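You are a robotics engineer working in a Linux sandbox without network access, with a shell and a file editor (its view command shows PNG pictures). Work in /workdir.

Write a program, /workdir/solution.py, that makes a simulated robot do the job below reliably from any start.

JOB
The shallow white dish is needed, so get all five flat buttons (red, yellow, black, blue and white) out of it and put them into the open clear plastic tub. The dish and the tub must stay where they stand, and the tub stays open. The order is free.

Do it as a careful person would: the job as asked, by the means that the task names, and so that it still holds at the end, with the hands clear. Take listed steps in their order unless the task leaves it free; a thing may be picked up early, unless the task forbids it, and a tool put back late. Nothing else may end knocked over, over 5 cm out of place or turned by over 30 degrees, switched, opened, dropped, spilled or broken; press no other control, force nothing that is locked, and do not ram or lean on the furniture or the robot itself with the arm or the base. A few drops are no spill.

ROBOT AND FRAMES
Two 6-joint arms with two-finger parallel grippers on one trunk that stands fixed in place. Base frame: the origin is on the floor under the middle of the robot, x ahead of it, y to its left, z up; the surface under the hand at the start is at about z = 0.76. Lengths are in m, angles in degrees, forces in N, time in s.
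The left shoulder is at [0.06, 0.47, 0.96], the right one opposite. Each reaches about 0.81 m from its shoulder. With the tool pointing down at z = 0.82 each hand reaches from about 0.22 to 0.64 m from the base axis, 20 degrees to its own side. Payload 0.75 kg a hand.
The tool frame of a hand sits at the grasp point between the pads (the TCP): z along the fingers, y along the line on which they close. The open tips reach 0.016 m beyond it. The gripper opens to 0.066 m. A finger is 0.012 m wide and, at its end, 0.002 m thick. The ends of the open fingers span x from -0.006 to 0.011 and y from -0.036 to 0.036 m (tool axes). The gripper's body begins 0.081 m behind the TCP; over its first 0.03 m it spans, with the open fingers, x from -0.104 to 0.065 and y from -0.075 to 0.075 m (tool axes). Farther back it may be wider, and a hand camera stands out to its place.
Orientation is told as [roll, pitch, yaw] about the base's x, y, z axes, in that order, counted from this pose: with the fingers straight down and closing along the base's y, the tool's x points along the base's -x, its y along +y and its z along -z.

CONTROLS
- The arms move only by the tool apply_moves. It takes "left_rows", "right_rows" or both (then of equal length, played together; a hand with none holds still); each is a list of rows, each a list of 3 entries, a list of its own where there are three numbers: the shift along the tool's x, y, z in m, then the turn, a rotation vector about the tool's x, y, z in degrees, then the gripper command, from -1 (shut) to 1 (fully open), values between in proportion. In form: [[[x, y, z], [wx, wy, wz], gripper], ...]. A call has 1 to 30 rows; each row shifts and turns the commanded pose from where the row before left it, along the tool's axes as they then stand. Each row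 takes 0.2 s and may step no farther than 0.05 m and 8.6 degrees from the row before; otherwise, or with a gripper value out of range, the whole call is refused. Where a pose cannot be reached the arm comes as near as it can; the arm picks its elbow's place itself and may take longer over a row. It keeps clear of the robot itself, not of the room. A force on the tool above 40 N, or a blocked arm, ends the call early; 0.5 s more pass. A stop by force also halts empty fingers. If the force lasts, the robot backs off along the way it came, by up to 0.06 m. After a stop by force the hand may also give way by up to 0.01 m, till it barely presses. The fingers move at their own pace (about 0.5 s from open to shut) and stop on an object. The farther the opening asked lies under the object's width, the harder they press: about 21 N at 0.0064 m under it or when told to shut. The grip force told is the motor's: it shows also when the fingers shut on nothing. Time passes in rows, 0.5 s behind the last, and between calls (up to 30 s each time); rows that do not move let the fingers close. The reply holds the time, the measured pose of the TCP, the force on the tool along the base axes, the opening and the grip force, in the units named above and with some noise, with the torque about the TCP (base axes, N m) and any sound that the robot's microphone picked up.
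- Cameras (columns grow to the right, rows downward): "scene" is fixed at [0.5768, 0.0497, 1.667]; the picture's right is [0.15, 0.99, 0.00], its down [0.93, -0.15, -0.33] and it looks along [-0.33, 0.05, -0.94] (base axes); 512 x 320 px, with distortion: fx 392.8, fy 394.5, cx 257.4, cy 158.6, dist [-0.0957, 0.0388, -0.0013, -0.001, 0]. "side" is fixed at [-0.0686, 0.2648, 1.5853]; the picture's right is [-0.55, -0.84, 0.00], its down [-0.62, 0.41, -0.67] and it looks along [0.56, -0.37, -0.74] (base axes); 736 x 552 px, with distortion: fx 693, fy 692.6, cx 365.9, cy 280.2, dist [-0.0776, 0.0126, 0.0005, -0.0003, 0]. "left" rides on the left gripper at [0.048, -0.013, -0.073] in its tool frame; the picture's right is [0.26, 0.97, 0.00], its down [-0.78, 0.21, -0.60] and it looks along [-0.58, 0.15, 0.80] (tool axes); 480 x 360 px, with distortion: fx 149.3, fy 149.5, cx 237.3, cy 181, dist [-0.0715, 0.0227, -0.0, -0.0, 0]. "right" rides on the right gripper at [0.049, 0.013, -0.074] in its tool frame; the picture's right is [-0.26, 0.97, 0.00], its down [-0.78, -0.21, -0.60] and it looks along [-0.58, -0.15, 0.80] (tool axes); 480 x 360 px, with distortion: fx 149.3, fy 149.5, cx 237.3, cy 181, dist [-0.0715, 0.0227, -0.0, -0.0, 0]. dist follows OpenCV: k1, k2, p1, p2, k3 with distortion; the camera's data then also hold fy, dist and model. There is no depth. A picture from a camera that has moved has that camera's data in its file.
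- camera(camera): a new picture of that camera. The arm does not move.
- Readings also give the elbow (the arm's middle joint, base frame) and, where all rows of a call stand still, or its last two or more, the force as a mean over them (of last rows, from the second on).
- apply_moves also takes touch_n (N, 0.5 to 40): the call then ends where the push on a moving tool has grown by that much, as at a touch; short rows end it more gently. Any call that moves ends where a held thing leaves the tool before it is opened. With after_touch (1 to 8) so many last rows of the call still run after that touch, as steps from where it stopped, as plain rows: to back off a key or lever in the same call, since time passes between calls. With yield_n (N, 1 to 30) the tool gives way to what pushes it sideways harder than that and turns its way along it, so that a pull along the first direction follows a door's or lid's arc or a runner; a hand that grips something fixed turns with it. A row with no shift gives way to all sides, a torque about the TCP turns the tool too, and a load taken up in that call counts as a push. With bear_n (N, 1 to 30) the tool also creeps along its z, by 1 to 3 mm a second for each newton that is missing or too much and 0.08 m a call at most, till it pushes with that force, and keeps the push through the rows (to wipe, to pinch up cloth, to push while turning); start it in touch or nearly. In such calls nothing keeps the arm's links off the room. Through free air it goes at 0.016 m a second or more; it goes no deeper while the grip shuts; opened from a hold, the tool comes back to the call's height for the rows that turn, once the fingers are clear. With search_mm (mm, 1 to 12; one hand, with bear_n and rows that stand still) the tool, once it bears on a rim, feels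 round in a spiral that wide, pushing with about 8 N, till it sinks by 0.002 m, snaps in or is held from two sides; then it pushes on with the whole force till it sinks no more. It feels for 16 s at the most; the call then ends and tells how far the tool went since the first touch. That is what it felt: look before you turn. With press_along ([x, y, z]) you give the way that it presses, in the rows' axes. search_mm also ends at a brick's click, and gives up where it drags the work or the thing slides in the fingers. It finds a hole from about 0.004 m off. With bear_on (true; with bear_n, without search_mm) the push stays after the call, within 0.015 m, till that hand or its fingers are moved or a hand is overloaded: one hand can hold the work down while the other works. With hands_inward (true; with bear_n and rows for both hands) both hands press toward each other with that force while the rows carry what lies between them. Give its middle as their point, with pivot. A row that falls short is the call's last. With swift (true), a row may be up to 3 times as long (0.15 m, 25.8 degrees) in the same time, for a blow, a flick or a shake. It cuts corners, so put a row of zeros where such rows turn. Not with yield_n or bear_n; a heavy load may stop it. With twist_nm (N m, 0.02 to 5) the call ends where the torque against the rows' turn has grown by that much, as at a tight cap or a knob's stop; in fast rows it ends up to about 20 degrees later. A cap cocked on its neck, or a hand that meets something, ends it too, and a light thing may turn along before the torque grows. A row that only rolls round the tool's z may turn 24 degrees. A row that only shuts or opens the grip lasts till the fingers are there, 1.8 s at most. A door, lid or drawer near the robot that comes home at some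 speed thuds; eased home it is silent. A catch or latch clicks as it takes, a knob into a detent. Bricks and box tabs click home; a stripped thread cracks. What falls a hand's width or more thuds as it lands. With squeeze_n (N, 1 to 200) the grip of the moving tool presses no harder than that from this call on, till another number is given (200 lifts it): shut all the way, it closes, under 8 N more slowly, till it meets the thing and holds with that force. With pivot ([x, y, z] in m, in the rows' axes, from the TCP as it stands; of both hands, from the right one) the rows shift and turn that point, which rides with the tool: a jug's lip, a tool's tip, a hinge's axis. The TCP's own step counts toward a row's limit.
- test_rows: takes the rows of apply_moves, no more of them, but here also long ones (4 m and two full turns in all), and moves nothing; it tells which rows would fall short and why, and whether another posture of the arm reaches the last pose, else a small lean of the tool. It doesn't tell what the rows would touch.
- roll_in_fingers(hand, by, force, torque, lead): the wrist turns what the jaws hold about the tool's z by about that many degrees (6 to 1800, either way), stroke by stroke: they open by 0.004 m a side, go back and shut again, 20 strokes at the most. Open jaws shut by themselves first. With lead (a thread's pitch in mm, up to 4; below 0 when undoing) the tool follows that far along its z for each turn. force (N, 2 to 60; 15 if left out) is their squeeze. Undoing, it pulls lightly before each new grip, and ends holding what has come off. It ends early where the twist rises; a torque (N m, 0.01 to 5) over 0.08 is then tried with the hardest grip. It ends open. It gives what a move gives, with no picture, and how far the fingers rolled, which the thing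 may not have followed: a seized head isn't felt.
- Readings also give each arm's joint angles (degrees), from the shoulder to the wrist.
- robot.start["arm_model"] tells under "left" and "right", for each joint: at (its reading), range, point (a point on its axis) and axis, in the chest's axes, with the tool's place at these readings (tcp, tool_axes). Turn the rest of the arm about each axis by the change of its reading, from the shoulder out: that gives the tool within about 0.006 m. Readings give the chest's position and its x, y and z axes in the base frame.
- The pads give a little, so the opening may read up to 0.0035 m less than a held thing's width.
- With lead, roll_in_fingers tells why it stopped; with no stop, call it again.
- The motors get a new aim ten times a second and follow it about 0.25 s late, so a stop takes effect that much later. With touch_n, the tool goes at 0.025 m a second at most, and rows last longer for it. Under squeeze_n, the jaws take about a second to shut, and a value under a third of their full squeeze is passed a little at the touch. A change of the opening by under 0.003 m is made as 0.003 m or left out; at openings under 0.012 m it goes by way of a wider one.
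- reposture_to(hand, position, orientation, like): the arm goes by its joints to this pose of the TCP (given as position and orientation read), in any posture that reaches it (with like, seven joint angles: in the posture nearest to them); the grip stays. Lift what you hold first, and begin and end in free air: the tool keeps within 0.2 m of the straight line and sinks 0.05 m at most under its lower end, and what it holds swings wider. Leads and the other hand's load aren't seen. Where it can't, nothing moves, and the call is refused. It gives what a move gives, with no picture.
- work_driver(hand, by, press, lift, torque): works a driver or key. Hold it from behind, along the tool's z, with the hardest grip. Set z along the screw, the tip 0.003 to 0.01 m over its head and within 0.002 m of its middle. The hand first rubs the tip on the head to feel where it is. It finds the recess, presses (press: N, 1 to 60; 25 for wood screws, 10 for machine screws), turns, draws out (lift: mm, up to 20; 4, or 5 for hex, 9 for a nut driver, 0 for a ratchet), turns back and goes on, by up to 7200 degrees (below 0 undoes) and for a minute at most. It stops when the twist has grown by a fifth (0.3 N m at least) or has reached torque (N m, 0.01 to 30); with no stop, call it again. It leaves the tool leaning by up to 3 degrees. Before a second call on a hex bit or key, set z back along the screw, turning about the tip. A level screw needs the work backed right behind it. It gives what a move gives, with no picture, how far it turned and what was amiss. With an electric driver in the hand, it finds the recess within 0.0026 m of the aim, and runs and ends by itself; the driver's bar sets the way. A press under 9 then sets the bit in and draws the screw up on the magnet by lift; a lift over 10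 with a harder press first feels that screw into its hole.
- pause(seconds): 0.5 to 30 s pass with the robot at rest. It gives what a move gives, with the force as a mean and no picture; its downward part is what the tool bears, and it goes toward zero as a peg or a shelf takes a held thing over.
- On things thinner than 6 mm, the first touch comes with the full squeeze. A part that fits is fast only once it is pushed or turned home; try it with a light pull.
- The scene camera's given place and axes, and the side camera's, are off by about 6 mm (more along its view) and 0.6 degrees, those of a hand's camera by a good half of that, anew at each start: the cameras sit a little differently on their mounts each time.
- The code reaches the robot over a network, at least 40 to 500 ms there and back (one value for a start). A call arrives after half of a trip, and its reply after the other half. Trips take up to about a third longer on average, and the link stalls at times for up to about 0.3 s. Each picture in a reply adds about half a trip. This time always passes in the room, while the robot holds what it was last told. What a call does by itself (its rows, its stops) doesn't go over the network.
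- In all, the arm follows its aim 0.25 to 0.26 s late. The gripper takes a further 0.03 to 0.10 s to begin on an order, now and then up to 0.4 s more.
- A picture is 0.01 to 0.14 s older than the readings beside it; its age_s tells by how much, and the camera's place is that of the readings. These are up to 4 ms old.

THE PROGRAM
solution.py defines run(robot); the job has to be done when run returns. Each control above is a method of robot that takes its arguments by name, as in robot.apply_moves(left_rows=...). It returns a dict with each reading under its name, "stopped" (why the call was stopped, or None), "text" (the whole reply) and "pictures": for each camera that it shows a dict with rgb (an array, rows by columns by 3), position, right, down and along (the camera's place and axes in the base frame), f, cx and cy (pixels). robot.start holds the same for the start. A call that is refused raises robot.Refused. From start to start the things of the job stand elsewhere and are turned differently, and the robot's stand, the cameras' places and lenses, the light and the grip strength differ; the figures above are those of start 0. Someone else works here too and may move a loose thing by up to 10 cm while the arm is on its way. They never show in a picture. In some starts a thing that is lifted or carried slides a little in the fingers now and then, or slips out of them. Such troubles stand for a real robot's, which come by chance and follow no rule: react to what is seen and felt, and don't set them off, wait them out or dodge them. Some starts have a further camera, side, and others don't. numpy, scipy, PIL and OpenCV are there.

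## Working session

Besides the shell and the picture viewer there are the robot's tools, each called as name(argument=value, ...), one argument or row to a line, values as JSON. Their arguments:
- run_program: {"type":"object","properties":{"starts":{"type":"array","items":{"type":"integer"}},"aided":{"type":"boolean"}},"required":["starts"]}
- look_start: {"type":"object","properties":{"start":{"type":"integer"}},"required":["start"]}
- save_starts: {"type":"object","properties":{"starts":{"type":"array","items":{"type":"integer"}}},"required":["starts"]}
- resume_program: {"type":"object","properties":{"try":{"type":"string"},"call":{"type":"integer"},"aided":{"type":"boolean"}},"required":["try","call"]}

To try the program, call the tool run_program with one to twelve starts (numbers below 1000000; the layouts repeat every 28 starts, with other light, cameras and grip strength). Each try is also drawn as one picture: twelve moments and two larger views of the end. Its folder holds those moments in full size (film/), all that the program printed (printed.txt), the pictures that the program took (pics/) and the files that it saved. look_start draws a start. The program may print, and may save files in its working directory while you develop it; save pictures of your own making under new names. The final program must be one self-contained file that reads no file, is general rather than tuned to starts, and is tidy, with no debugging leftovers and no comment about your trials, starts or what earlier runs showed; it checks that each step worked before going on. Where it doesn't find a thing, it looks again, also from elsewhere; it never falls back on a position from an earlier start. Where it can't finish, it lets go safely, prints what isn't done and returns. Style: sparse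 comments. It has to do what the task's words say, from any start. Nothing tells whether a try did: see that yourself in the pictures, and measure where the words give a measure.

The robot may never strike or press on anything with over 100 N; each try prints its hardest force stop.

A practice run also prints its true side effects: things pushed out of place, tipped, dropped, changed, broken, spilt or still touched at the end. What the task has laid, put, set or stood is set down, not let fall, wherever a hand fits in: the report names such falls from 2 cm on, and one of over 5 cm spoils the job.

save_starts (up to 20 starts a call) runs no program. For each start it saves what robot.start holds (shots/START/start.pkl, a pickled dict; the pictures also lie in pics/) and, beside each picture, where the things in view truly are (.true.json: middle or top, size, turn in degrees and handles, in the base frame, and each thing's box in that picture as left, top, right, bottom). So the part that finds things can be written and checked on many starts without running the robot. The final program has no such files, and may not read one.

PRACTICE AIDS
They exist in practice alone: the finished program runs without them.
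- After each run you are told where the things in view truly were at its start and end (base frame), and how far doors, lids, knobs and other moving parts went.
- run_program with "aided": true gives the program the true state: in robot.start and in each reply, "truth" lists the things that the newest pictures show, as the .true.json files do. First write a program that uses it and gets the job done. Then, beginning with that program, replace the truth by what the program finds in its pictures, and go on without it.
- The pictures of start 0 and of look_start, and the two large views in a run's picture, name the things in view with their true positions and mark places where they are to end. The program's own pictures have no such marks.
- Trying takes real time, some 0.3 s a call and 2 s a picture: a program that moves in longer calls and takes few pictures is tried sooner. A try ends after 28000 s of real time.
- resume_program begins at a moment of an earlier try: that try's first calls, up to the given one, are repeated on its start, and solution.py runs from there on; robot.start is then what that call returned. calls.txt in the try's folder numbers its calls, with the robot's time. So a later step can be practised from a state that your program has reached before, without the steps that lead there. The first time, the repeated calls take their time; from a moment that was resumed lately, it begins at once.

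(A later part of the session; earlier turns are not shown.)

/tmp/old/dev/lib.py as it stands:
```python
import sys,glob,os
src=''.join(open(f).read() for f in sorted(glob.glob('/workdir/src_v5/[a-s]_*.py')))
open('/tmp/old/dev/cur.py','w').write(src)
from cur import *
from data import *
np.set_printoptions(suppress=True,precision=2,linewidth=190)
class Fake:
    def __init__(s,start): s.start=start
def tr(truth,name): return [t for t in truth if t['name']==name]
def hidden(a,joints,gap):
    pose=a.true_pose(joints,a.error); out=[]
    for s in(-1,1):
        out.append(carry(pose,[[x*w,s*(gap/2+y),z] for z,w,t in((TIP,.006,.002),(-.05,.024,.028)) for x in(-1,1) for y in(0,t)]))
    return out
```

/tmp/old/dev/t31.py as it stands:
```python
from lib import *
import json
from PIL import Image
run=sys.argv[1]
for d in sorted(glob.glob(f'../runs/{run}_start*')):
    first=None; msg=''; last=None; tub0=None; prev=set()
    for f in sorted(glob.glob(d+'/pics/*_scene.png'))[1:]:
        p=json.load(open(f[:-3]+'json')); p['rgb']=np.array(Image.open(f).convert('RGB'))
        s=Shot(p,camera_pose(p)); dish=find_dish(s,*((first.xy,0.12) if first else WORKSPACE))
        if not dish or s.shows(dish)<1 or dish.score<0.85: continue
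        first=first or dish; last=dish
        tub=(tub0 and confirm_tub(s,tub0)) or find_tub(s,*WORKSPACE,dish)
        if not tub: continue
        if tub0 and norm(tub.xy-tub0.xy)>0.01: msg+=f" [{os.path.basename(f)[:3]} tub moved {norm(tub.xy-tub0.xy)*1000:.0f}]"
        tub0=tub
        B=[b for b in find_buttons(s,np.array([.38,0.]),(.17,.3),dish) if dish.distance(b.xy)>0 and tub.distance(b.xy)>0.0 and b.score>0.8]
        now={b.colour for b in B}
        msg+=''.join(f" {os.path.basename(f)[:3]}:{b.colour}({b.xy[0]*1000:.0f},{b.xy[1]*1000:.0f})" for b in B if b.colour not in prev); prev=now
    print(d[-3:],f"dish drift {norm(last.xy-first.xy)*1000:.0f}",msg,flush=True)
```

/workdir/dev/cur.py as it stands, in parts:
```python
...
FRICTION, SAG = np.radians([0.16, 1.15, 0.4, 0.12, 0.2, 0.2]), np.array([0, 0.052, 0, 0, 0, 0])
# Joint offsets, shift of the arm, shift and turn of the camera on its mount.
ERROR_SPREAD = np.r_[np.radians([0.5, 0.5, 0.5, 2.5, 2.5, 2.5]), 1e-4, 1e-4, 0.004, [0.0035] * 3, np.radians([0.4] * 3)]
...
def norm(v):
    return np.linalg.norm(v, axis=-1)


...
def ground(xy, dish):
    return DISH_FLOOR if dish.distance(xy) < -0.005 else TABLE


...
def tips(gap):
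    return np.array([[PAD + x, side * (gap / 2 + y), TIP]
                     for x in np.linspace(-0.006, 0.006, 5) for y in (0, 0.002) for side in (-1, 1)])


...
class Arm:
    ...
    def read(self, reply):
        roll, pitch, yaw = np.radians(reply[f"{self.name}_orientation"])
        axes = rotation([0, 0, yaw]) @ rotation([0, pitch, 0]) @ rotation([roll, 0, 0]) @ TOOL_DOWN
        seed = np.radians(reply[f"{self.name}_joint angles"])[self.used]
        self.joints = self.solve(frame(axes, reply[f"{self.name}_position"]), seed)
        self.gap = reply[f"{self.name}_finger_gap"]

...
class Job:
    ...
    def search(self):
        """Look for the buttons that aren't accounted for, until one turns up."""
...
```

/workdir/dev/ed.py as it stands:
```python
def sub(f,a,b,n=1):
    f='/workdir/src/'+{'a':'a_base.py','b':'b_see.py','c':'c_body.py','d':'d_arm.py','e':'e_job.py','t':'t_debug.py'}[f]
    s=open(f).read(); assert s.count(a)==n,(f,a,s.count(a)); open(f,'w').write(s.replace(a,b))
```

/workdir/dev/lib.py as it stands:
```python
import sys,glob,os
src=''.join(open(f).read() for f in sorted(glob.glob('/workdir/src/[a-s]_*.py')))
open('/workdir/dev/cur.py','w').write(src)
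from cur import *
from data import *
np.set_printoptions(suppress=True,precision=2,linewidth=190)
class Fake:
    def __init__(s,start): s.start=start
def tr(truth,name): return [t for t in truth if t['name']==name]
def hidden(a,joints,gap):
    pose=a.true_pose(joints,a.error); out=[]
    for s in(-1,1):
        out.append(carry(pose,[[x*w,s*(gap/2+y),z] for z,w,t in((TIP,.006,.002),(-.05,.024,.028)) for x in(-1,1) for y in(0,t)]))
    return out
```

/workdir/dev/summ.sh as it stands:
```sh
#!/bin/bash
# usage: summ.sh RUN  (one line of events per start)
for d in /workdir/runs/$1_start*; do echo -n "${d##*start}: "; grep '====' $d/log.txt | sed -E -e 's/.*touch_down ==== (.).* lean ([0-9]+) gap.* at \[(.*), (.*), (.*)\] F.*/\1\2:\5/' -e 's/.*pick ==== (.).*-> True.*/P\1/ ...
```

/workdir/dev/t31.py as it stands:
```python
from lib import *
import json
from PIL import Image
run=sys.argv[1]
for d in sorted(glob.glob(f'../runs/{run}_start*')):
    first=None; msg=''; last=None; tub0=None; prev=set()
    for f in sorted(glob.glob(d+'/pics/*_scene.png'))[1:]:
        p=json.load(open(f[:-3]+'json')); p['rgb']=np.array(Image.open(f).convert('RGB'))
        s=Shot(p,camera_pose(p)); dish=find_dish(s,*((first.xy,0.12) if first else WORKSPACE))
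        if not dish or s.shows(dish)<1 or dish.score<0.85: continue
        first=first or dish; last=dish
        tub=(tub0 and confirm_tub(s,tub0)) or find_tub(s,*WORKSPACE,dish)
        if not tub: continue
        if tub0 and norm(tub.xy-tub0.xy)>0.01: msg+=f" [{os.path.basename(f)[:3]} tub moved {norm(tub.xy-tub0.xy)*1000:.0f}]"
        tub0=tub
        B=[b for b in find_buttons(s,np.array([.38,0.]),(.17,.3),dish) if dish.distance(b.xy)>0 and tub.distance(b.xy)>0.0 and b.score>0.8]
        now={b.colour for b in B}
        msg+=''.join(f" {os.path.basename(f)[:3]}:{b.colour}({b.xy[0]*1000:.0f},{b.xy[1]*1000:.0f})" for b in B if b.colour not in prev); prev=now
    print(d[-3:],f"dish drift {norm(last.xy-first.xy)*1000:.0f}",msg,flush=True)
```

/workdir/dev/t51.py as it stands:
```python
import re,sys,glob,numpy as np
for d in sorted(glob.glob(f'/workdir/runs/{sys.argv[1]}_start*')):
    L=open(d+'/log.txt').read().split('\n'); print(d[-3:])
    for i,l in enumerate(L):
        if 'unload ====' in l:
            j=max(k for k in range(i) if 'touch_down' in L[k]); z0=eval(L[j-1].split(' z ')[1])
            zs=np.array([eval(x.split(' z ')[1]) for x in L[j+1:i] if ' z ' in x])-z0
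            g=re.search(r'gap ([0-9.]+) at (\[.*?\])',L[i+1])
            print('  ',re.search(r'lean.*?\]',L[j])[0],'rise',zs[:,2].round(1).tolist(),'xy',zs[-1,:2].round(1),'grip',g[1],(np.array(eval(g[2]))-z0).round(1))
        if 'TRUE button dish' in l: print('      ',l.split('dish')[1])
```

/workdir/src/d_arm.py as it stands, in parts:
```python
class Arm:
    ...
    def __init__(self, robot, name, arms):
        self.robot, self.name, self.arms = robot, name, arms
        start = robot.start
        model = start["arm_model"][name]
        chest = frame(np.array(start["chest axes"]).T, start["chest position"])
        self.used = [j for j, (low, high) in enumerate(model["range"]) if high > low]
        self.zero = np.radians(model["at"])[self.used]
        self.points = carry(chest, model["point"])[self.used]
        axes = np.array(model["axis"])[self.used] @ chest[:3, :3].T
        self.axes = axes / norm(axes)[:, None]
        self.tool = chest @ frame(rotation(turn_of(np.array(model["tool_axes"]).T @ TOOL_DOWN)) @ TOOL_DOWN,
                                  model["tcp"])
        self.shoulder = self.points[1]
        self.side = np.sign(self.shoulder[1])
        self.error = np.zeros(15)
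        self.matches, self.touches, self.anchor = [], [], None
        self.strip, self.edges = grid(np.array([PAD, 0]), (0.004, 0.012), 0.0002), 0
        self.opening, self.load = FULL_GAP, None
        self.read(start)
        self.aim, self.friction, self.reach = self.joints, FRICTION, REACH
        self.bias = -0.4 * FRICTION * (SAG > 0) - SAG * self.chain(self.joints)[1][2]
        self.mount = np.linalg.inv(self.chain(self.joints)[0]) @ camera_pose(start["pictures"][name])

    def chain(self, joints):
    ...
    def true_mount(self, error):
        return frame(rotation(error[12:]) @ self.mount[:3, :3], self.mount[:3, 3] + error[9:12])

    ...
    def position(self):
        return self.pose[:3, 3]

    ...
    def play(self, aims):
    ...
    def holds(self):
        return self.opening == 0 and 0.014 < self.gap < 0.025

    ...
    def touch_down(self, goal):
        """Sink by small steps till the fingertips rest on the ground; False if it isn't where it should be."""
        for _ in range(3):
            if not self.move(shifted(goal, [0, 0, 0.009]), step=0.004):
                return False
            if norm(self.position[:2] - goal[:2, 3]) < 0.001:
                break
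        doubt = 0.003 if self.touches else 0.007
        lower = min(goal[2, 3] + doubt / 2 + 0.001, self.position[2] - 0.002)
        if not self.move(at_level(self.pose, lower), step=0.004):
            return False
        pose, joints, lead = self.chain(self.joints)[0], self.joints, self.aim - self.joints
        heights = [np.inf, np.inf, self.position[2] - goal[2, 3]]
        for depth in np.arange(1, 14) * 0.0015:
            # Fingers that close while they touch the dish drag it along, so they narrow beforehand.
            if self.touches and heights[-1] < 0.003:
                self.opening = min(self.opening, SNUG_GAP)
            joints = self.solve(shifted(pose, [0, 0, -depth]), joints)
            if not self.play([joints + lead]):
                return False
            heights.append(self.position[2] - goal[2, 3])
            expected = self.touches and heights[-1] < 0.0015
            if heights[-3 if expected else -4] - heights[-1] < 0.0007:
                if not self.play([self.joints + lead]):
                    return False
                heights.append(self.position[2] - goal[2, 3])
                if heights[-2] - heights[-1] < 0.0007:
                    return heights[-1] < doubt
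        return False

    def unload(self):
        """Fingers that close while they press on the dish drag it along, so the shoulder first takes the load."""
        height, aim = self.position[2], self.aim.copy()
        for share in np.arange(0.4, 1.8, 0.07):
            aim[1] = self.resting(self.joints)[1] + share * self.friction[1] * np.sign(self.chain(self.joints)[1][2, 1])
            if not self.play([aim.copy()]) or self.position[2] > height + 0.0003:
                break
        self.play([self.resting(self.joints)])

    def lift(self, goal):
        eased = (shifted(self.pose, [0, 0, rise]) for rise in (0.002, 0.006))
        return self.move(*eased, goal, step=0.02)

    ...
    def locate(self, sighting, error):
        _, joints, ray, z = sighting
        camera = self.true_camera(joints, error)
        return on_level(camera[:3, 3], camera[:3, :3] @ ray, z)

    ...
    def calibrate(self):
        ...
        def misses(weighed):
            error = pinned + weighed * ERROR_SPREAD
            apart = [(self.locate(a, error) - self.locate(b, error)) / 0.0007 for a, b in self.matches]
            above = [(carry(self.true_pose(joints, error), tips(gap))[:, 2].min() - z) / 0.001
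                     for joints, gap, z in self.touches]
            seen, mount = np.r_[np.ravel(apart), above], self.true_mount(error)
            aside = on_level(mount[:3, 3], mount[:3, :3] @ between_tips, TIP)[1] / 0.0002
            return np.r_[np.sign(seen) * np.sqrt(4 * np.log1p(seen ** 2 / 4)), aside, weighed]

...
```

```bash
cd /workdir/dev; cat > t52.py <<'E'
import re,sys,glob,numpy as np
def tau(side,p,F):
    r=np.array(p)/1000-[0.06,0.47*(1 if side=='l' else -1),0.96]; u=r[:2]/np.linalg.norm(r[:2])
    return F[2]*np.linalg.norm(r[:2])-np.dot(F[:2],u)*r[2]
for run in sys.argv[1:]:
  for d in sorted(glob.glob(f'/workdir/runs/{run}_start*')):
    L=open(d+'/log.txt').read().split('\n'); out={'l':[], 'r':[]}; held=0
    for i,l in enumerate(L):
        if 'touch_down ==== True' in l:
            p=eval(L[i-1].split(' z ')[1]); F=eval(l.split(' F ')[1])
            m=next(x for x in L[i:] if ' move ' in x); s=m.split(' move ')[1][0]; held+='FAIL' in m
            q=eval(re.search(r'to (\[.*?\])',m)[1]); G=eval(re.search(r' F (\[.*?\])',m)[1])
            out[s].append((tau(s,p,F),tau(s,q,G)))
    print(d[-3:],'held',held,*[f"{s}: band {np.round([a-b for a,b in v],1).tolist()}" for s,v in out.items() if v])
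E
python t52.py 051 053
```

```text
162 held 1 l: band [6.0, 10.1, 7.0, 6.6, 8.6, 9.0, 9.3, 8.4, 9.5] r: band [12.4, 6.3, 7.8, 10.4, 10.2, 10.3, 5.8, 12.7]
215 held 0 l: band [6.8, 13.0, 10.6, 10.6, 6.5, 3.9, 11.3, 5.5, 11.0, 3.2] r: band [2.7, 13.6, 2.3, 6.8, 1.7, 7.4]
216 held 0 l: band [11.2, 11.0, 8.1, 11.6, 5.8]
217 held 0 l: band [10.8, 14.5, 6.1, 6.3, 9.3]
218 held 0 l: band [8.0, 10.2, 9.1, 6.8, 6.4, 10.1] r: band [4.9]
219 held 1 l: band [6.7, 7.2, 7.3, 8.0, 7.5, 7.7, 5.6, 5.8, 8.9, 9.4] r: band [14.8, 10.4, 7.0, 3.7, 12.4]
220 held 0 l: band [4.3, 5.9, 8.8, 7.8, 8.5]
221 held 0 l: band [9.4, 9.1, 6.6, 5.4, 7.7, 9.0, 11.3, 4.4, 9.1, 7.4] r: band [8.2, 10.2, 8.2, 8.5, 10.4]
222 held 0 l: band [10.1, 8.9, 9.3, 8.2, 4.2]
223 held 1 l: band [7.8, 3.1, 9.1, 11.0, 3.9, 12.3, 8.3, 5.1, 9.7, 8.7] r: band [10.4, 7.9, 13.3, 6.7, 7.1]
t86 held 0 l: band [6.7, 10.0, 7.5, 9.8, 8.0, 8.0, 10.2, 7.8] r: band [8.6, 9.3, 7.6, 8.8, 4.0]
rt9 held 0 l: band [6.3, 5.8, 6.7, 3.8, 7.8, 9.1, 7.8, 5.0, 13.4, 4.3] r: band [6.5, 7.6, 6.4, 12.4, 6.6]
224 held 0 l: band [8.0, 6.5, 10.7, 6.2, 11.0]
229 held 2 l: band [4.9, 5.7] r: band [5.9, 5.0, 10.7, 5.9, 7.9, 4.2]
235 held 0 l: band [6.7, 5.9, 9.0, 8.5, 6.5]
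```

```bash
cd /workdir/dev; cat > f5.py <<'E'
from ed import sub
s=open('../src/d_arm.py').read()
old=s[s.index('    def unload(self):'):s.index('    def lift(self, goal):')]
sub('d', old, '''    def unload(self):
        """Take the load off the fingertips by urging the shoulder upward, though less than its friction holds."""
        return self.play([self.aim + RELIEF * np.sign(self.chain(self.joints)[1][2])])

''')
sub('a', '''# Joint offsets, shift''', '''RELIEF = np.radians([0, 1.4, 0, 0, 0, 0])
# Joint offsets, shift''')
E
python f5.py; cd ..; ./build.sh debug; echo ok
```

```text
ok
```

run_program(
  starts=[229,235,224,226,228,232],
  aided=true,
)

```text
start 229: the program ran to its end; ended at 474 s after 258 calls; force stops 0; side effects: none; picture: runs/054_start229/film.png
truly, at the start (base frame, m): button middle [0.38, -0.023, 0.766], turned -90.0 degrees; plastic tub middle [0.355, -0.17, 0.818], turned 117.0 degrees; button middle [0.358, -0.007, 0.766], turned -90.0 degrees; button middle [0.402, -0.007, 0.766], turned -90.0 degrees; button middle [0.366, 0.019, 0.766], turned -90.0 degrees; button middle [0.394, 0.019, 0.766], turned -90.0 degrees; button dish middle [0.38, 0.0, 0.772], turned -90.0 degrees; sewing thread middle [0.535, -0.318, 0.76]
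truly, at the end (base frame, m): button middle [0.367, -0.162, 0.773], turned -127.0 degrees; plastic tub middle [0.355, -0.169, 0.818], turned 117.0 degrees; button middle [0.37, -0.162, 0.766], turned -177.0 degrees; button middle [0.37, -0.157, 0.78], turned 160.0 degrees; button middle [0.37, -0.162, 0.769], turned -33.0 degrees; button middle [0.363, -0.165, 0.777], turned -158.0 degrees; wrist strap middle [0.526, -0.48, 0.762]; sewing thread middle [0.535, -0.318, 0.76]; charging cable plug middle [0.575, -0.498, 0.763], turned -54.0 degrees; handwritten list middle [0.644, 0.427, 0.76], its own corners [[0.517, 0.441, 0.76], [0.588, 0.312, 0.76], [0.772, 0.412, 0.76], [0.701, 0.542, 0.76]], 100% lying open; power bank middle [0.611, -0.565, 0.772], turned -101.0 degrees
All buttons are in the tub.

start 235: the program ran to its end; ended at 427 s after 228 calls; force stops 0; side effects: none; picture: runs/054_start235/film.png
truly, at the start (base frame, m): button middle [0.38, 0.077, 0.766], turned -90.0 degrees; plastic tub middle [0.397, -0.061, 0.818], turned -178.0 degrees; button middle [0.358, 0.093, 0.766], turned -90.0 degrees; button middle [0.402, 0.093, 0.766], turned -90.0 degrees; button middle [0.366, 0.119, 0.766], turned -90.0 degrees; button middle [0.394, 0.119, 0.766], turned -90.0 degrees; button dish middle [0.38, 0.1, 0.772], turned -90.0 degrees; sewing thread middle [0.535, -0.218, 0.76]
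truly, at the end (base frame, m): button middle [0.379, -0.072, 0.773], turned 27.0 degrees; plastic tub middle [0.397, -0.062, 0.818], turned -178.0 degrees; button middle [0.38, -0.074, 0.766], turned 102.0 degrees; button middle [0.415, -0.078, 0.766], turned -130.0 degrees; button middle [0.381, -0.044, 0.766], turned 92.0 degrees; button middle [0.384, -0.072, 0.769], turned 3.0 degrees; wrist strap middle [0.526, -0.38, 0.762]; charging cable plug middle [0.575, -0.398, 0.763], turned -54.0 degrees; sewing thread middle [0.535, -0.218, 0.76]; button dish middle [0.387, 0.093, 0.772], turned -89.0 degrees; power bank middle [0.611, -0.465, 0.772], turned -101.0 degrees; handwritten list middle [0.644, 0.527, 0.76], its own corners [[0.517, 0.541, 0.76], [0.588, 0.412, 0.76], [0.772, 0.512, 0.76], [0.701, 0.642, 0.76]], 100% lying open
Move cut short: stopped in row 28 (left hand): the held thing left the tool.
Move cut short: stopped in row 13 (left hand): the held thing left the tool.
Move cut short: stopped in row 9 (left hand): the held thing left the tool.
All buttons are in the tub.

start 224: the program ran to its end; ended at 246 s after 150 calls; force stops 0; side effects: none; picture: runs/054_start224/film.png
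truly, at the start (base frame, m): button middle [0.43, 0.127, 0.766], turned -90.0 degrees; plastic tub middle [0.383, -0.044, 0.818], turned 152.0 degrees; button middle [0.408, 0.143, 0.766], turned -90.0 degrees; button middle [0.452, 0.143, 0.766], turned -90.0 degrees; button middle [0.416, 0.169, 0.766], turned -90.0 degrees; button middle [0.444, 0.169, 0.766], turned -90.0 degrees; button dish middle [0.43, 0.15, 0.772], turned -90.0 degrees; threaded needle middle [0.541, -0.003, 0.76], turned -9.0 degrees; sewing thread middle [0.585, -0.168, 0.76]
truly, at the end (base frame, m): button middle [0.379, -0.037, 0.771], turned -2.0 degrees; plastic tub middle [0.384, -0.044, 0.818], turned 152.0 degrees; button middle [0.395, -0.057, 0.766], turned 138.0 degrees; button middle [0.41, -0.047, 0.768], turned 84.0 degrees; button middle [0.374, -0.024, 0.766], turned -35.0 degrees; button middle [0.383, -0.044, 0.768], turned 168.0 degrees; button dish middle [0.432, 0.144, 0.772], turned -90.0 degrees; wrist strap middle [0.576, -0.33, 0.762]; power bank middle [0.661, -0.415, 0.772], turned -101.0 degrees
All buttons are in the tub.

start 226: the program ran to its end; ended at 496 s after 316 calls; force stops 0; side effects: none; picture: runs/054_start226/film.png
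truly, at the start (base frame, m): button middle [0.38, 0.077, 0.766], turned -90.0 degrees; plastic tub middle [0.368, -0.209, 0.818], turned 32.0 degrees; button middle [0.358, 0.093, 0.766], turned -90.0 degrees; button middle [0.402, 0.093, 0.766], turned -90.0 degrees; button middle [0.366, 0.119, 0.766], turned -90.0 degrees; button middle [0.394, 0.119, 0.766], turned -90.0 degrees; button dish middle [0.38, 0.1, 0.772], turned -90.0 degrees; sewing thread middle [0.535, -0.218, 0.76]
truly, at the end (base frame, m): button middle [0.362, -0.197, 0.773], turned -161.0 degrees; plastic tub middle [0.369, -0.208, 0.818], turned 32.0 degrees; button middle [0.367, -0.2, 0.769], turned 92.0 degrees; button middle [0.364, -0.199, 0.777], turned 107.0 degrees; button middle [0.362, -0.198, 0.766], turned 42.0 degrees; button middle [0.357, -0.178, 0.768], turned 170.0 degrees; wrist strap middle [0.526, -0.38, 0.762]; charging cable plug middle [0.575, -0.398, 0.763], turned -54.0 degrees; sewing thread middle [0.535, -0.218, 0.76]; button dish middle [0.381, 0.1, 0.772], turned -90.0 degrees; power bank middle [0.611, -0.465, 0.772], turned -101.0 degrees
All buttons are in the tub.

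start 228: the program ran to its end; ended at 299 s after 192 calls; force stops 0; side effects: none; picture: runs/054_start228/film.png
truly, at the start (base frame, m): button middle [0.43, 0.127, 0.766], turned -90.0 degrees; plastic tub middle [0.406, -0.053, 0.818], turned 52.0 degrees; button middle [0.408, 0.143, 0.766], turned -90.0 degrees; button middle [0.452, 0.143, 0.766], turned -90.0 degrees; button middle [0.416, 0.169, 0.766], turned -90.0 degrees; button middle [0.444, 0.169, 0.766], turned -90.0 degrees; button dish middle [0.43, 0.15, 0.772], turned -90.0 degrees; threaded needle middle [0.541, -0.003, 0.76], turned -9.0 degrees
truly, at the end (base frame, m): button middle [0.423, -0.073, 0.768], turned 22.0 degrees; plastic tub middle [0.406, -0.054, 0.818], turned 51.0 degrees; button middle [0.417, -0.053, 0.766], turned 27.0 degrees; button middle [0.395, -0.056, 0.768], turned -41.0 degrees; button middle [0.417, -0.047, 0.769], turned 25.0 degrees; button middle [0.443, -0.063, 0.766], turned -13.0 degrees; button dish middle [0.447, 0.151, 0.772], turned -90.0 degrees; wrist strap middle [0.576, -0.33, 0.762]; charging cable plug middle [0.625, -0.348, 0.763], turned -54.0 degrees
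All buttons are in the tub.

start 232: the program ran to its end; ended at 235 s after 147 calls; force stops 0; side effects: none; picture: runs/054_start232/film.png
truly, at the start (base frame, m): button middle [0.38, -0.023, 0.766], turned -90.0 degrees; plastic tub middle [0.414, -0.219, 0.818], turned -81.0 degrees; button middle [0.358, -0.007, 0.766], turned -90.0 degrees; button middle [0.402, -0.007, 0.766], turned -90.0 degrees; button middle [0.366, 0.019, 0.766], turned -90.0 degrees; button middle [0.394, 0.019, 0.766], turned -90.0 degrees; button dish middle [0.38, 0.0, 0.772], turned -90.0 degrees; threaded needle middle [0.49, -0.153, 0.76], turned -9.0 degrees; sewing thread middle [0.535, -0.318, 0.76]; pair of shorts middle [0.617, -0.096, 0.766], its own corners [[0.539, 0.037, 0.761], [0.525, 0.041, 0.761], [0.555, -0.321, 0.762], [0.505, -0.198, 0.762]], 56% lying open
truly, at the end (base frame, m): button middle [0.43, -0.216, 0.777], turned -148.0 degrees; plastic tub middle [0.414, -0.219, 0.818], turned -81.0 degrees; button middle [0.428, -0.219, 0.773], turned -81.0 degrees; button middle [0.43, -0.217, 0.78], turned -71.0 degrees; button middle [0.427, -0.22, 0.766], turned -119.0 degrees; button middle [0.427, -0.218, 0.769], turned -156.0 degrees; wrist strap middle [0.526, -0.48, 0.762]; sewing thread middle [0.535, -0.318, 0.76]; charging cable plug middle [0.575, -0.498, 0.763], turned -54.0 degrees; threaded needle middle [0.49, -0.153, 0.76], turned -9.0 degrees; power bank middle [0.611, -0.565, 0.772], turned -101.0 degrees; handwritten list middle [0.644, 0.427, 0.76], its own corners [[0.517, 0.441, 0.76], [0.588, 0.312, 0.76], [0.772, 0.412, 0.76], [0.701, 0.542, 0.76]], 100% lying open
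All buttons are in the tub.
```

```bash
cd /workdir/dev; ./summ.sh 054 | sed -E 's/\[[0-9]+ c[0-9]+\] unload ==== at \[[^]]*\] F \[[^]]*\]/u/g'; python t31.py 054 | cut -c1-20; python t51.py 054 | cut -c1-120
```

```text
224: tub(383,-44) dish(430,150) search cl T0:-2.1 u Pl D T0:-0.4 u Pl dish(428,149) D T0:-0.3 u Pl dish(432,146) D T0:-0.6 u Pl D T0:-0.3 u Pl dish(432,144) D 
226: tub(368,-209) dish(380,100) search cl T0:3.9 u Pl T0:-0.7 dish(379,102) S cr T0:1.5 Pr D T0:0.3 u Pl T0:-0.8 S T0:-0.0 Pr D T0:0.7 u Pl T0:-0.7 dish(381,101) S T0:0.0 Pr D T0:0.2 u Pl T0:-0.9 S T0:0.1 Pr D T0:0.5 u Pl T0:-1.0 S T0:0.1 Pr D 
228: tub(406,-53) dish(430,150) search cl F0:7.8 MISSl-blue T0:6.8 u Pl dish(438,151) D F0:3.8 MISSl-yellow F0:3.5 MISSl-blue T0:2.9 u Pl dish(442,153) D T0:1.1 u Pl dish(443,151) D T0:0.8 u Pl dish(445,151) D T0:0.4 u Pl dish(447,151) D 
229: tub(355,-170) dish(380,0) search cr T0:2.1 u Pr dish(385,1) D T0:-0.1 u HELD Pr dish(386,3) D NOTUB MISSr-white T5:-0.4 u Pr dish(388,3) D T0:0.1 u MISSr-black dish(389,5) cl T0:-0.2 u HELD Pl HELD NOSET T0:1.0 S T0:1.2 Pr D T5:-0.1 u Pl T0:-0.1 dish(390,1) S T0:0.8 Pr D 
232: tub(414,-219) dish(380,0) search cr T5:-6.1 u Pr D T10:-0.9 u Pr D T0:-0.6 u Pr D T0:-0.3 u Pr D T0:-0.3 u Pr dish(381,7) D 
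235: tub(397,-61) dish(380,100) search cl T0:-1.9 u Pl SLIP D dish(384,96) search T0:-0.2 u Pl D T0:-0.2 u Pl dish(386,94) D T15:-0.3 u Pl D T20:-0.6 u Pl SLIP D search DISMISS-black NOCAL search MISSl-black NOCAL T25:0.4 HELD Pl SLIP D search T35:0.1 Pl D 
224 dish drift 7 
226 dish drift 1  05
228 dish drift 17  0
229 dish drift 10  2
232 dish drift 7 
235 dish drift 10  1
224
        [430.0, 150.0, 772.0] -90.0 0
   lean 0 gap 34 at [-3.0, 0.9, -2.1] rise [-0.1] xy [0.  0.1] grip 20.5 [0.1 0.3 0. ]
   lean 0 gap 24 at [-1.0, 1.2, -0.4] rise [0.3] xy [0. 0.] grip 20.5 [0.2 0.5 0.3]
        [428.0, 149.0, 772.0] -90.0 0
   lean 0 gap 25 at [0.7, -2.1, -0.3] rise [0.2] xy [ 0.4 -0.3] grip 20.5 [ 0.9 -1.1  0.5]
        [432.0, 146.0, 772.0] -90.0 0
   lean 0 gap 24 at [-0.5, -0.6, -0.6] rise [0.2] xy [-0.1 -0.2] grip 20.3 [ 0.  -0.9  0.2]
   lean 0 gap 24 at [0.4, -0.0, -0.3] rise [0.3] xy [0.1 0. ] grip 20.3 [ 0.7 -0.1  0.5]
        [432.0, 144.0, 772.0] -90.0 0
226
        [380.0, 100.0, 772.0] -90.0 0
   lean 0 gap 34 at [0.0, 0.1, 3.9] rise [0.0] xy [0. 0.] grip 20.3 [0.3 0.  0. ]
        [379.0, 102.0, 772.0] -90.0 0
   lean 0 gap 24 at [0.5, 0.8, 0.3] rise [0.1] xy [-0.1  0. ] grip 20.3 [0.  0.  0.1]
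   lean 0 gap 25 at [1.9, -1.3, 0.7] rise [0.1] xy [-0.2 -0.1] grip 20.5 [-0.3 -0.3  0.2]
        [381.0, 101.0, 772.0] -90.0 0
   lean 0 gap 24 at [-1.6, 0.1, 0.2] rise [0.1] xy [-0.2  0. ] grip 20.5 [-0.4 -0.3  0.2]
   lean 0 gap 25 at [0.8, -1.2, 0.5] rise [0.2] xy [-0.3  0.1] grip 20.5 [-0.1  0.5  0.3]
228
        [430.0, 150.0, 772.0] -90.0 0
   lean 0 gap 34 at [0.8, -0.4, 6.8] rise [0.1] xy [-0.1 -0.2] grip 20.3 [-0.3 -0.4  0.1]
        [438.0, 151.0, 772.0] -90.0 0
   lean 0 gap 30 at [-0.7, -0.6, 2.9] rise [0.0] xy [-0.1  0. ] grip 20.3 [-0.2 -0.2  0.1]
        [442.0, 153.0, 772.0] -90.0 0
   lean 0 gap 24 at [-0.1, 0.5, 1.1] rise [0.1] xy [ 0.4 -0.4] grip 20.2 [ 1.6 -1.   0. ]
        [443.0, 151.0, 772.0] -90.0 0
   lean 0 gap 24 at [0.4, 0.3, 0.8] rise [0.0] xy [-0.2  0. ] grip 20.4 [-0.6  0.2  0.2]
        [445.0, 151.0, 772.0] -90.0 0
   lean 0 gap 24 at [-1.9, 0.3, 0.4] rise [0.1] xy [-0.1 -0.1] grip 20.3 [-0.6 -0.6  0.2]
        [447.0, 151.0, 772.0] -90.0 0
229
        [380.0, 0.0, 772.0] -90.0 0
   lean 0 gap 34 at [-0.4, -0.9, 2.1] rise [-0.1] xy [0.3 0.1] grip 20.5 [-0.2 -0.3  0.5]
        [385.0, 1.0, 772.0] -90.0 0
   lean 0 gap 24 at [-1.2, -0.0, -0.1] rise [0.1] xy [0.1 0.1] grip 20.5 [0.1 0.1 0.1]
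        [386.0, 3.0, 772.0] -90.0 0
   lean 5 gap 24 at [-0.9, -0.9, -0.4] rise [0.2] xy [ 0.1 -0.1] grip 20.3 [-0.1  0.2  0.5]
        [388.0, 3.0, 772.0] -90.0 0
   lean 0 gap 24 at [-0.0, -0.9, 0.1] rise [2.7] xy [1.2 1.2] grip 0.0 [1.4 2.1 4. ]
        [389.0, 5.0, 772.0] -89.0 0
   lean 0 gap 34 at [0.5, 0.7, -0.2] rise [0.9] xy [-0.2  0.8] grip 20.3 [0.7 0.7 0.9]
   lean 5 gap 25 at [1.8, -0.6, -0.1] rise [0.1] xy [-0.1  0. ] grip 20.3 [-0.2  0.1  0.4]
        [390.0, 1.0, 772.0] -91.0 0
232
        [380.0, 0.0, 772.0] -90.0 0
   lean 5 gap 34 at [0.0, 2.0, -6.1] rise [0.1] xy [-0.1  0. ] grip 20.3 [ 0.  -0.2  0.2]
   lean 10 gap 24 at [-0.3, -0.1, -0.9] rise [1.0] xy [0.6 0.7] grip 20.3 [1.  1.3 0.8]
   lean 0 gap 25 at [0.2, -1.9, -0.6] rise [0.1] xy [-0.1  0. ] grip 20.5 [-0.1 -0.1  0.2]
   lean 0 gap 24 at [-1.1, -0.8, -0.3] rise [0.0] xy [-0.1  0.1] grip 20.3 [-0.1  0.5  1.3]
   lean 0 gap 24 at [0.4, -0.7, -0.3] rise [0.0] xy [ 0.  -0.1] grip 20.3 [ 0.  -0.3  0. ]
        [381.0, 7.0, 772.0] -90.0 0
235
        [380.0, 100.0, 772.0] -90.0 0
   lean 0 gap 34 at [-1.6, -0.7, -1.9] rise [0.2] xy [-0.1  0.1] grip 20.5 [0.  0.2 0.2]
        [384.0, 96.0, 772.0] -89.0 0
   lean 0 gap 24 at [0.2, -0.8, -0.2] rise [0.3] xy [0.1 0. ] grip 20.5 [0.2 0.2 0.3]
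   lean 0 gap 25 at [0.1, -0.6, -0.2] rise [0.2] xy [ 0.  -0.1] grip 20.5 [-0.4 -0.2  0.2]
        [386.0, 94.0, 772.0] -89.0 0
   lean 15 gap 25 at [-1.0, 0.2, -0.3] rise [0.3] xy [-0.1  0.1] grip 20.5 [0.5 0.1 0.5]
   lean 20 gap 24 at [1.2, 0.6, -0.6] rise [0.6] xy [ 1.  -0.4] grip 20.5 [ 1.1 -0.1  0.7]
```

```bash
cd /workdir/dev; cat > t53.py <<'E'
import re,sys,glob,numpy as np
first={};later=[];bad=[]
for d in sorted(glob.glob('/workdir/runs/0[2-5]*_start*')):
    try: L=open(d+'/log.txt').read().split('\n')
    except: continue
    st=int(d.split('start')[1]); side=None; n={'l':0,'r':0}
    for i,l in enumerate(L):
        if ' move ' in l: side=l.split(' move ')[1][0]
        if 'touch_down ====' in l and ' at [' in l:
            z=eval(re.search(r' at (\[.*?\])',l)[1])[2]; ok='True' in l
            if n[side]==0 and (st,side) not in first and 'c0]' in L[0]+L[1] : first[st,side]=z
            if n[side]==1: later.append(z)
            if not ok: bad.append((d.split('/')[-1],side,n[side],z))
        if 'pick ====' in l and '-> True' in l: n[side]+=1
v=np.array(list(first.values())); print(len(v),v.mean(),v.std(),np.sort(v).round(1).tolist())
print('second',np.percentile(later,[0,5,25,50,75,95,100]))
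print(bad)
E
python t53.py; grep -n "calibrate l\|touch_down" ../runs/054_start228/log.txt | cut -c1-170 | head -30
```

```text
113 0.37433628318584067 2.468878100019182 [-6.1, -4.6, -4.4, -4.3, -3.9, -3.3, -3.1, -3.1, -3.0, -3.0, -2.9, -2.8, -2.7, -2.7, -2.4, -2.4, -2.4, -2.3, -2.2, -2.0, -1.7, -1.6, -1.6, -1.5, -1.4, -1.2, -1.1, -1.0, -1.0, -1.0, -1.0, -0.9, -0.9, -0.9, -0.7, -0.7, -0.6, -0.6, -0.4, -0.4, -0.4, -0.3, -0.3, -0.3, -0.3, -0.2, -0.2, -0.1, -0.1, -0.1, -0.1, -0.0, 0.0, 0.1, 0.1, 0.2, 0.2, 0.4, 0.5, 0.5, 0.5, 0.6, 0.6, 0.7, 0.8, 0.8, 0.9, 0.9, 0.9, 0.9, 1.0, 1.0, 1.0, 1.0, 1.1, 1.2, 1.3, 1.3, 1.3, 1.4, 1.5, 1.6, 1.6, 1.7, 1.8, 1.8, 1.8, 1.9, 1.9, 1.9, 2.0, 2.2, 2.2, 2.2, 2.3, 2.6, 2.6, 2.9, 3.2, 3.5, 3.7, 3.8, 3.8, 3.9, 3.9, 4.1, 4.1, 4.9, 5.1, 5.3, 6.8, 6.9, 7.8]
second [-1.8   -0.825 -0.3    0.1    0.4    1.725  4.3  ]
[('028_start169', 'l', 2, 4.0), ('028_start195', 'l', 2, 6.5), ('030_start0', 'l', 3, 4.1), ('030_start10', 'l', 3, 3.0), ('030_start22', 'l', 1, 4.3), ('030_start22', 'l', 2, 3.6), ('031_start17', 'l', 2, 4.8), ('031_start25', 'l', 2, 3.4), ('047_start205', 'l', 3, 0.2), ('047_start205', 'l', 5, 3.9), ('051_start162', 'l', 1, 3.0), ('051_start86', 'l', 4, 2.2), ('054_start228', 'l', 0, 7.8), ('054_start228', 'l', 1, 3.8), ('054_start228', 'l', 1, 3.5)]
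19:[22 c12] calibrate l n15 j [-0.0, -0.3, -0.2, 1.9, -1.0, 0.9] s [0.0, 0.0, 1.5, -1.4, -5.4, 1.0] [-0.1, -0.2, 0.0] rms 0.48
22:[25 c14] calibrate l n15 j [-0.0, -0.3, -0.2, 1.9, -1.0, 0.9] s [12.2, 10.6, 1.5, -1.4, -5.4, 1.0] [-0.1, -0.2, 0.0] rms 0.48
26:[30 c16] calibrate l n20 j [-0.0, -0.4, -0.2, 1.6, -1.0, 0.8] s [10.5, 9.9, 2.1, -0.7, -5.7, 0.1] [-0.2, -0.2, 0.0] rms 0.44
30:[33 c18] calibrate l n23 j [-0.0, -0.3, -0.2, -1.1, -1.7, 2.8] s [-2.4, -0.2, 3.6, 0.2, -5.6, 1.5] [-0.2, -0.4, -0.0] rms 0.53
35:[36 c21] calibrate l n26 j [-0.0, -0.3, -0.3, -1.1, -1.7, 2.7] s [-3.4, 0.0, 3.8, 0.1, -5.5, 1.8] [-0.2, -0.3, -0.0] rms 0.52
44:[44 c28] touch_down ==== False lean 0 gap 33 at [0.3, -1.0, 7.8] F [-1.7, 1.8, 15.2]
54:[58 c35] calibrate l n30 j [-0.0, -0.3, -0.3, -0.9, -1.6, 2.6] s [-2.1, 0.7, 3.8, 0.9, -5.4, 2.2] [-0.2, -0.6, -0.0] rms 0.48
59:[61 c38] calibrate l n33 j [-0.0, -0.2, -0.3, -0.9, -1.6, 2.6] s [-1.9, 0.7, 3.4, 0.7, -5.4, 1.8] [-0.2, -0.5, -0.0] rms 0.48
68:[68 c45] touch_down ==== True lean 0 gap 34 at [0.8, -0.4, 6.8] F [-1.6, 2.3, 9.1]
73:[72 c48] calibrate l n33 j [-0.0, -0.0, -0.2, -0.8, -1.6, 2.7] s [0.0, 0.1, 1.7, 0.2, -6.1, -1.2] [-0.3, -0.5, -0.0] rms 0.52
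92:[97 c60] calibrate l n34 j [-0.0, -0.0, -0.2, -0.8, -1.6, 2.6] s [-0.3, 0.4, 1.9, 0.2, -6.1, -0.8] [-0.4, -0.5, -0.0] rms 0.51
97:[101 c63] calibrate l n35 j [-0.0, -0.1, -0.2, -0.8, -1.6, 2.6] s [-0.3, 0.5, 2.1, 0.2, -6.2, -0.4] [-0.4, -0.5, -0.0] rms 0.51
101:[104 c65] calibrate l n36 j [-0.0, -0.1, -0.2, -0.8, -1.6, 2.6] s [-0.3, 0.5, 2.1, 0.2, -6.2, -0.4] [-0.4, -0.5, -0.0] rms 0.51
110:[112 c72] touch_down ==== False lean 0 gap 30 at [-0.0, 0.7, 3.8] F [-11.4, 9.6, 7.7]
120:[125 c79] calibrate l n38 j [-0.0, -0.0, -0.2, -0.8, -1.6, 2.7] s [-0.4, 0.6, 2.0, 0.3, -6.3, -0.7] [-0.4, -0.5, -0.0] rms 0.50
125:[128 c82] calibrate l n39 j [-0.0, -0.0, -0.2, -0.8, -1.6, 2.7] s [-0.5, 0.6, 1.9, 0.3, -6.3, -0.7] [-0.4, -0.5, -0.0] rms 0.50
133:[136 c88] touch_down ==== False lean 0 gap 30 at [0.5, -0.2, 3.5] F [-4.5, 2.4, 10.1]
143:[149 c95] calibrate l n41 j [-0.0, -0.0, -0.2, -0.8, -1.7, 2.7] s [-0.5, 0.6, 1.8, 0.3, -6.4, -1.1] [-0.4, -0.5, -0.0] rms 0.50
148:[153 c98] calibrate l n43 j [-0.0, -0.0, -0.2, -0.8, -1.7, 2.7] s [-0.5, 0.6, 1.8, 0.3, -6.4, -1.0] [-0.4, -0.5, -0.0] rms 0.49
157:[162 c105] touch_down ==== True lean 0 gap 30 at [-0.7, -0.6, 2.9] F [-0.5, 1.5, 8.0]
162:[165 c108] calibrate l n43 j [-0.0, 0.1, -0.1, -0.7, -1.7, 2.7] s [0.5, 0.2, 1.3, 0.1, -6.7, -2.5] [-0.5, -0.5, 0.0] rms 0.52
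181:[189 c120] calibrate l n46 j [-0.0, 0.1, -0.1, -0.7, -1.7, 2.8] s [0.6, 0.1, 1.3, 0.0, -6.7, -2.4] [-0.5, -0.5, 0.0] rms 0.53
186:[192 c123] calibrate l n49 j [-0.0, 0.1, -0.1, -0.7, -1.7, 2.7] s [0.4, 0.3, 1.3, 0.1, -6.7, -2.4] [-0.5, -0.5, 0.0] rms 0.52
194:[199 c129] touch_down ==== True lean 0 gap 24 at [-0.1, 0.5, 1.1] F [-1.1, 0.4, 6.4]
199:[203 c132] calibrate l n49 j [-0.0, 0.2, -0.1, -0.7, -1.7, 2.8] s [0.8, 0.1, 1.7, 0.0, -6.8, -2.7] [-0.5, -0.5, 0.0] rms 0.52
218:[225 c144] calibrate l n51 j [-0.0, 0.2, -0.1, -0.7, -1.7, 2.8] s [1.1, -0.1, 1.8, -0.1, -6.6, -2.4] [-0.5, -0.5, 0.0] rms 0.52
223:[229 c147] calibrate l n53 j [-0.0, 0.2, -0.1, -0.7, -1.6, 2.8] s [1.1, -0.2, 1.7, -0.0, -6.6, -2.5] [-0.5, -0.5, 0.0] rms 0.51
232:[236 c154] touch_down ==== True lean 0 gap 24 at [0.4, 0.3, 0.8] F [5.1, -4.6, 8.9]
237:[240 c157] calibrate l n53 j [-0.0, 0.2, -0.1, -0.7, -1.7, 2.8] s [1.1, -0.1, 1.6, -0.1, -6.7, -2.6] [-0.5, -0.5, 0.0] rms 0.51
256:[264 c169] calibrate l n54 j [-0.0, 0.2, -0.1, -0.7, -1.7, 2.8] s [1.1, -0.1, 1.6, -0.1, -6.6, -2.6] [-0.5, -0.5, 0.0] rms 0.51
```

```bash
cd /workdir/dev; cat > f6.py <<'E'
from ed import sub
s=open('../src/d_arm.py').read()
old=s[s.index('    def unload(self):'):s.index('    def lift(self, goal):')]
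sub('d', old, '''    def unload(self):
        """Let the shoulder take the load off the fingertips, but leave them at the ground."""
        height, pressing = self.position[2], self.aim
        upward = FRICTION * (SAG > 0) * np.sign(self.chain(self.joints)[1][2])
        for share in np.arange(0.8, 2.6, 0.1):
            if not self.play([pressing + share * upward]):
                return
            if self.position[2] > height + 0.00025:
                break
        self.play([self.aim - 0.4 * upward])
        if self.position[2] > height + 0.001:
            self.play([pressing] * 2)

''')
sub('a', '''RELIEF = np.radians([0, 1.4, 0, 0, 0, 0])
''', '')
sub('d', '''        doubt = 0.003 if self.touches else 0.007
''', '''        doubt = (0.003 if self.touches else 0.007) * 1.15 ** self.early_touches
''')
sub('d', '''                    return heights[-1] < doubt
''', '''                    self.early_touches = 0 if heights[-1] < doubt else self.early_touches + 1
                    return not self.early_touches
''')
sub('d', '''        self.matches, self.touches, self.anchor = [], [], None
''', '''        self.matches, self.touches, self.early_touches, self.anchor = [], [], 0, None
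''')
sub('d', '''            apart = [(self.locate(a, error) - self.locate(b, error)) / 0.0007 for a, b in self.matches]
''', '''            apart = np.ravel([self.locate(a, error) - self.locate(b, error) for a, b in self.matches]) / 0.0007
''')
sub('d', '''tips(gap))[:, 2].min() - z) / 0.001
''', '''tips(gap))[:, 2].min() - z) / 0.0008
''')
sub('d', '''            seen, mount = np.r_[np.ravel(apart), above], self.true_mount(error)
''', '''            mount = self.true_mount(error)
''')
sub('d', '''np.r_[np.sign(seen) * np.sqrt(4 * np.log1p(seen ** 2 / 4)), aside, weighed]''', '''np.r_[np.sign(apart) * np.sqrt(4 * np.log1p(apart ** 2 / 4)), above, aside, weighed]''')
E
python f6.py; cd ..; ./build.sh debug; echo ok
```

```text
ok
```

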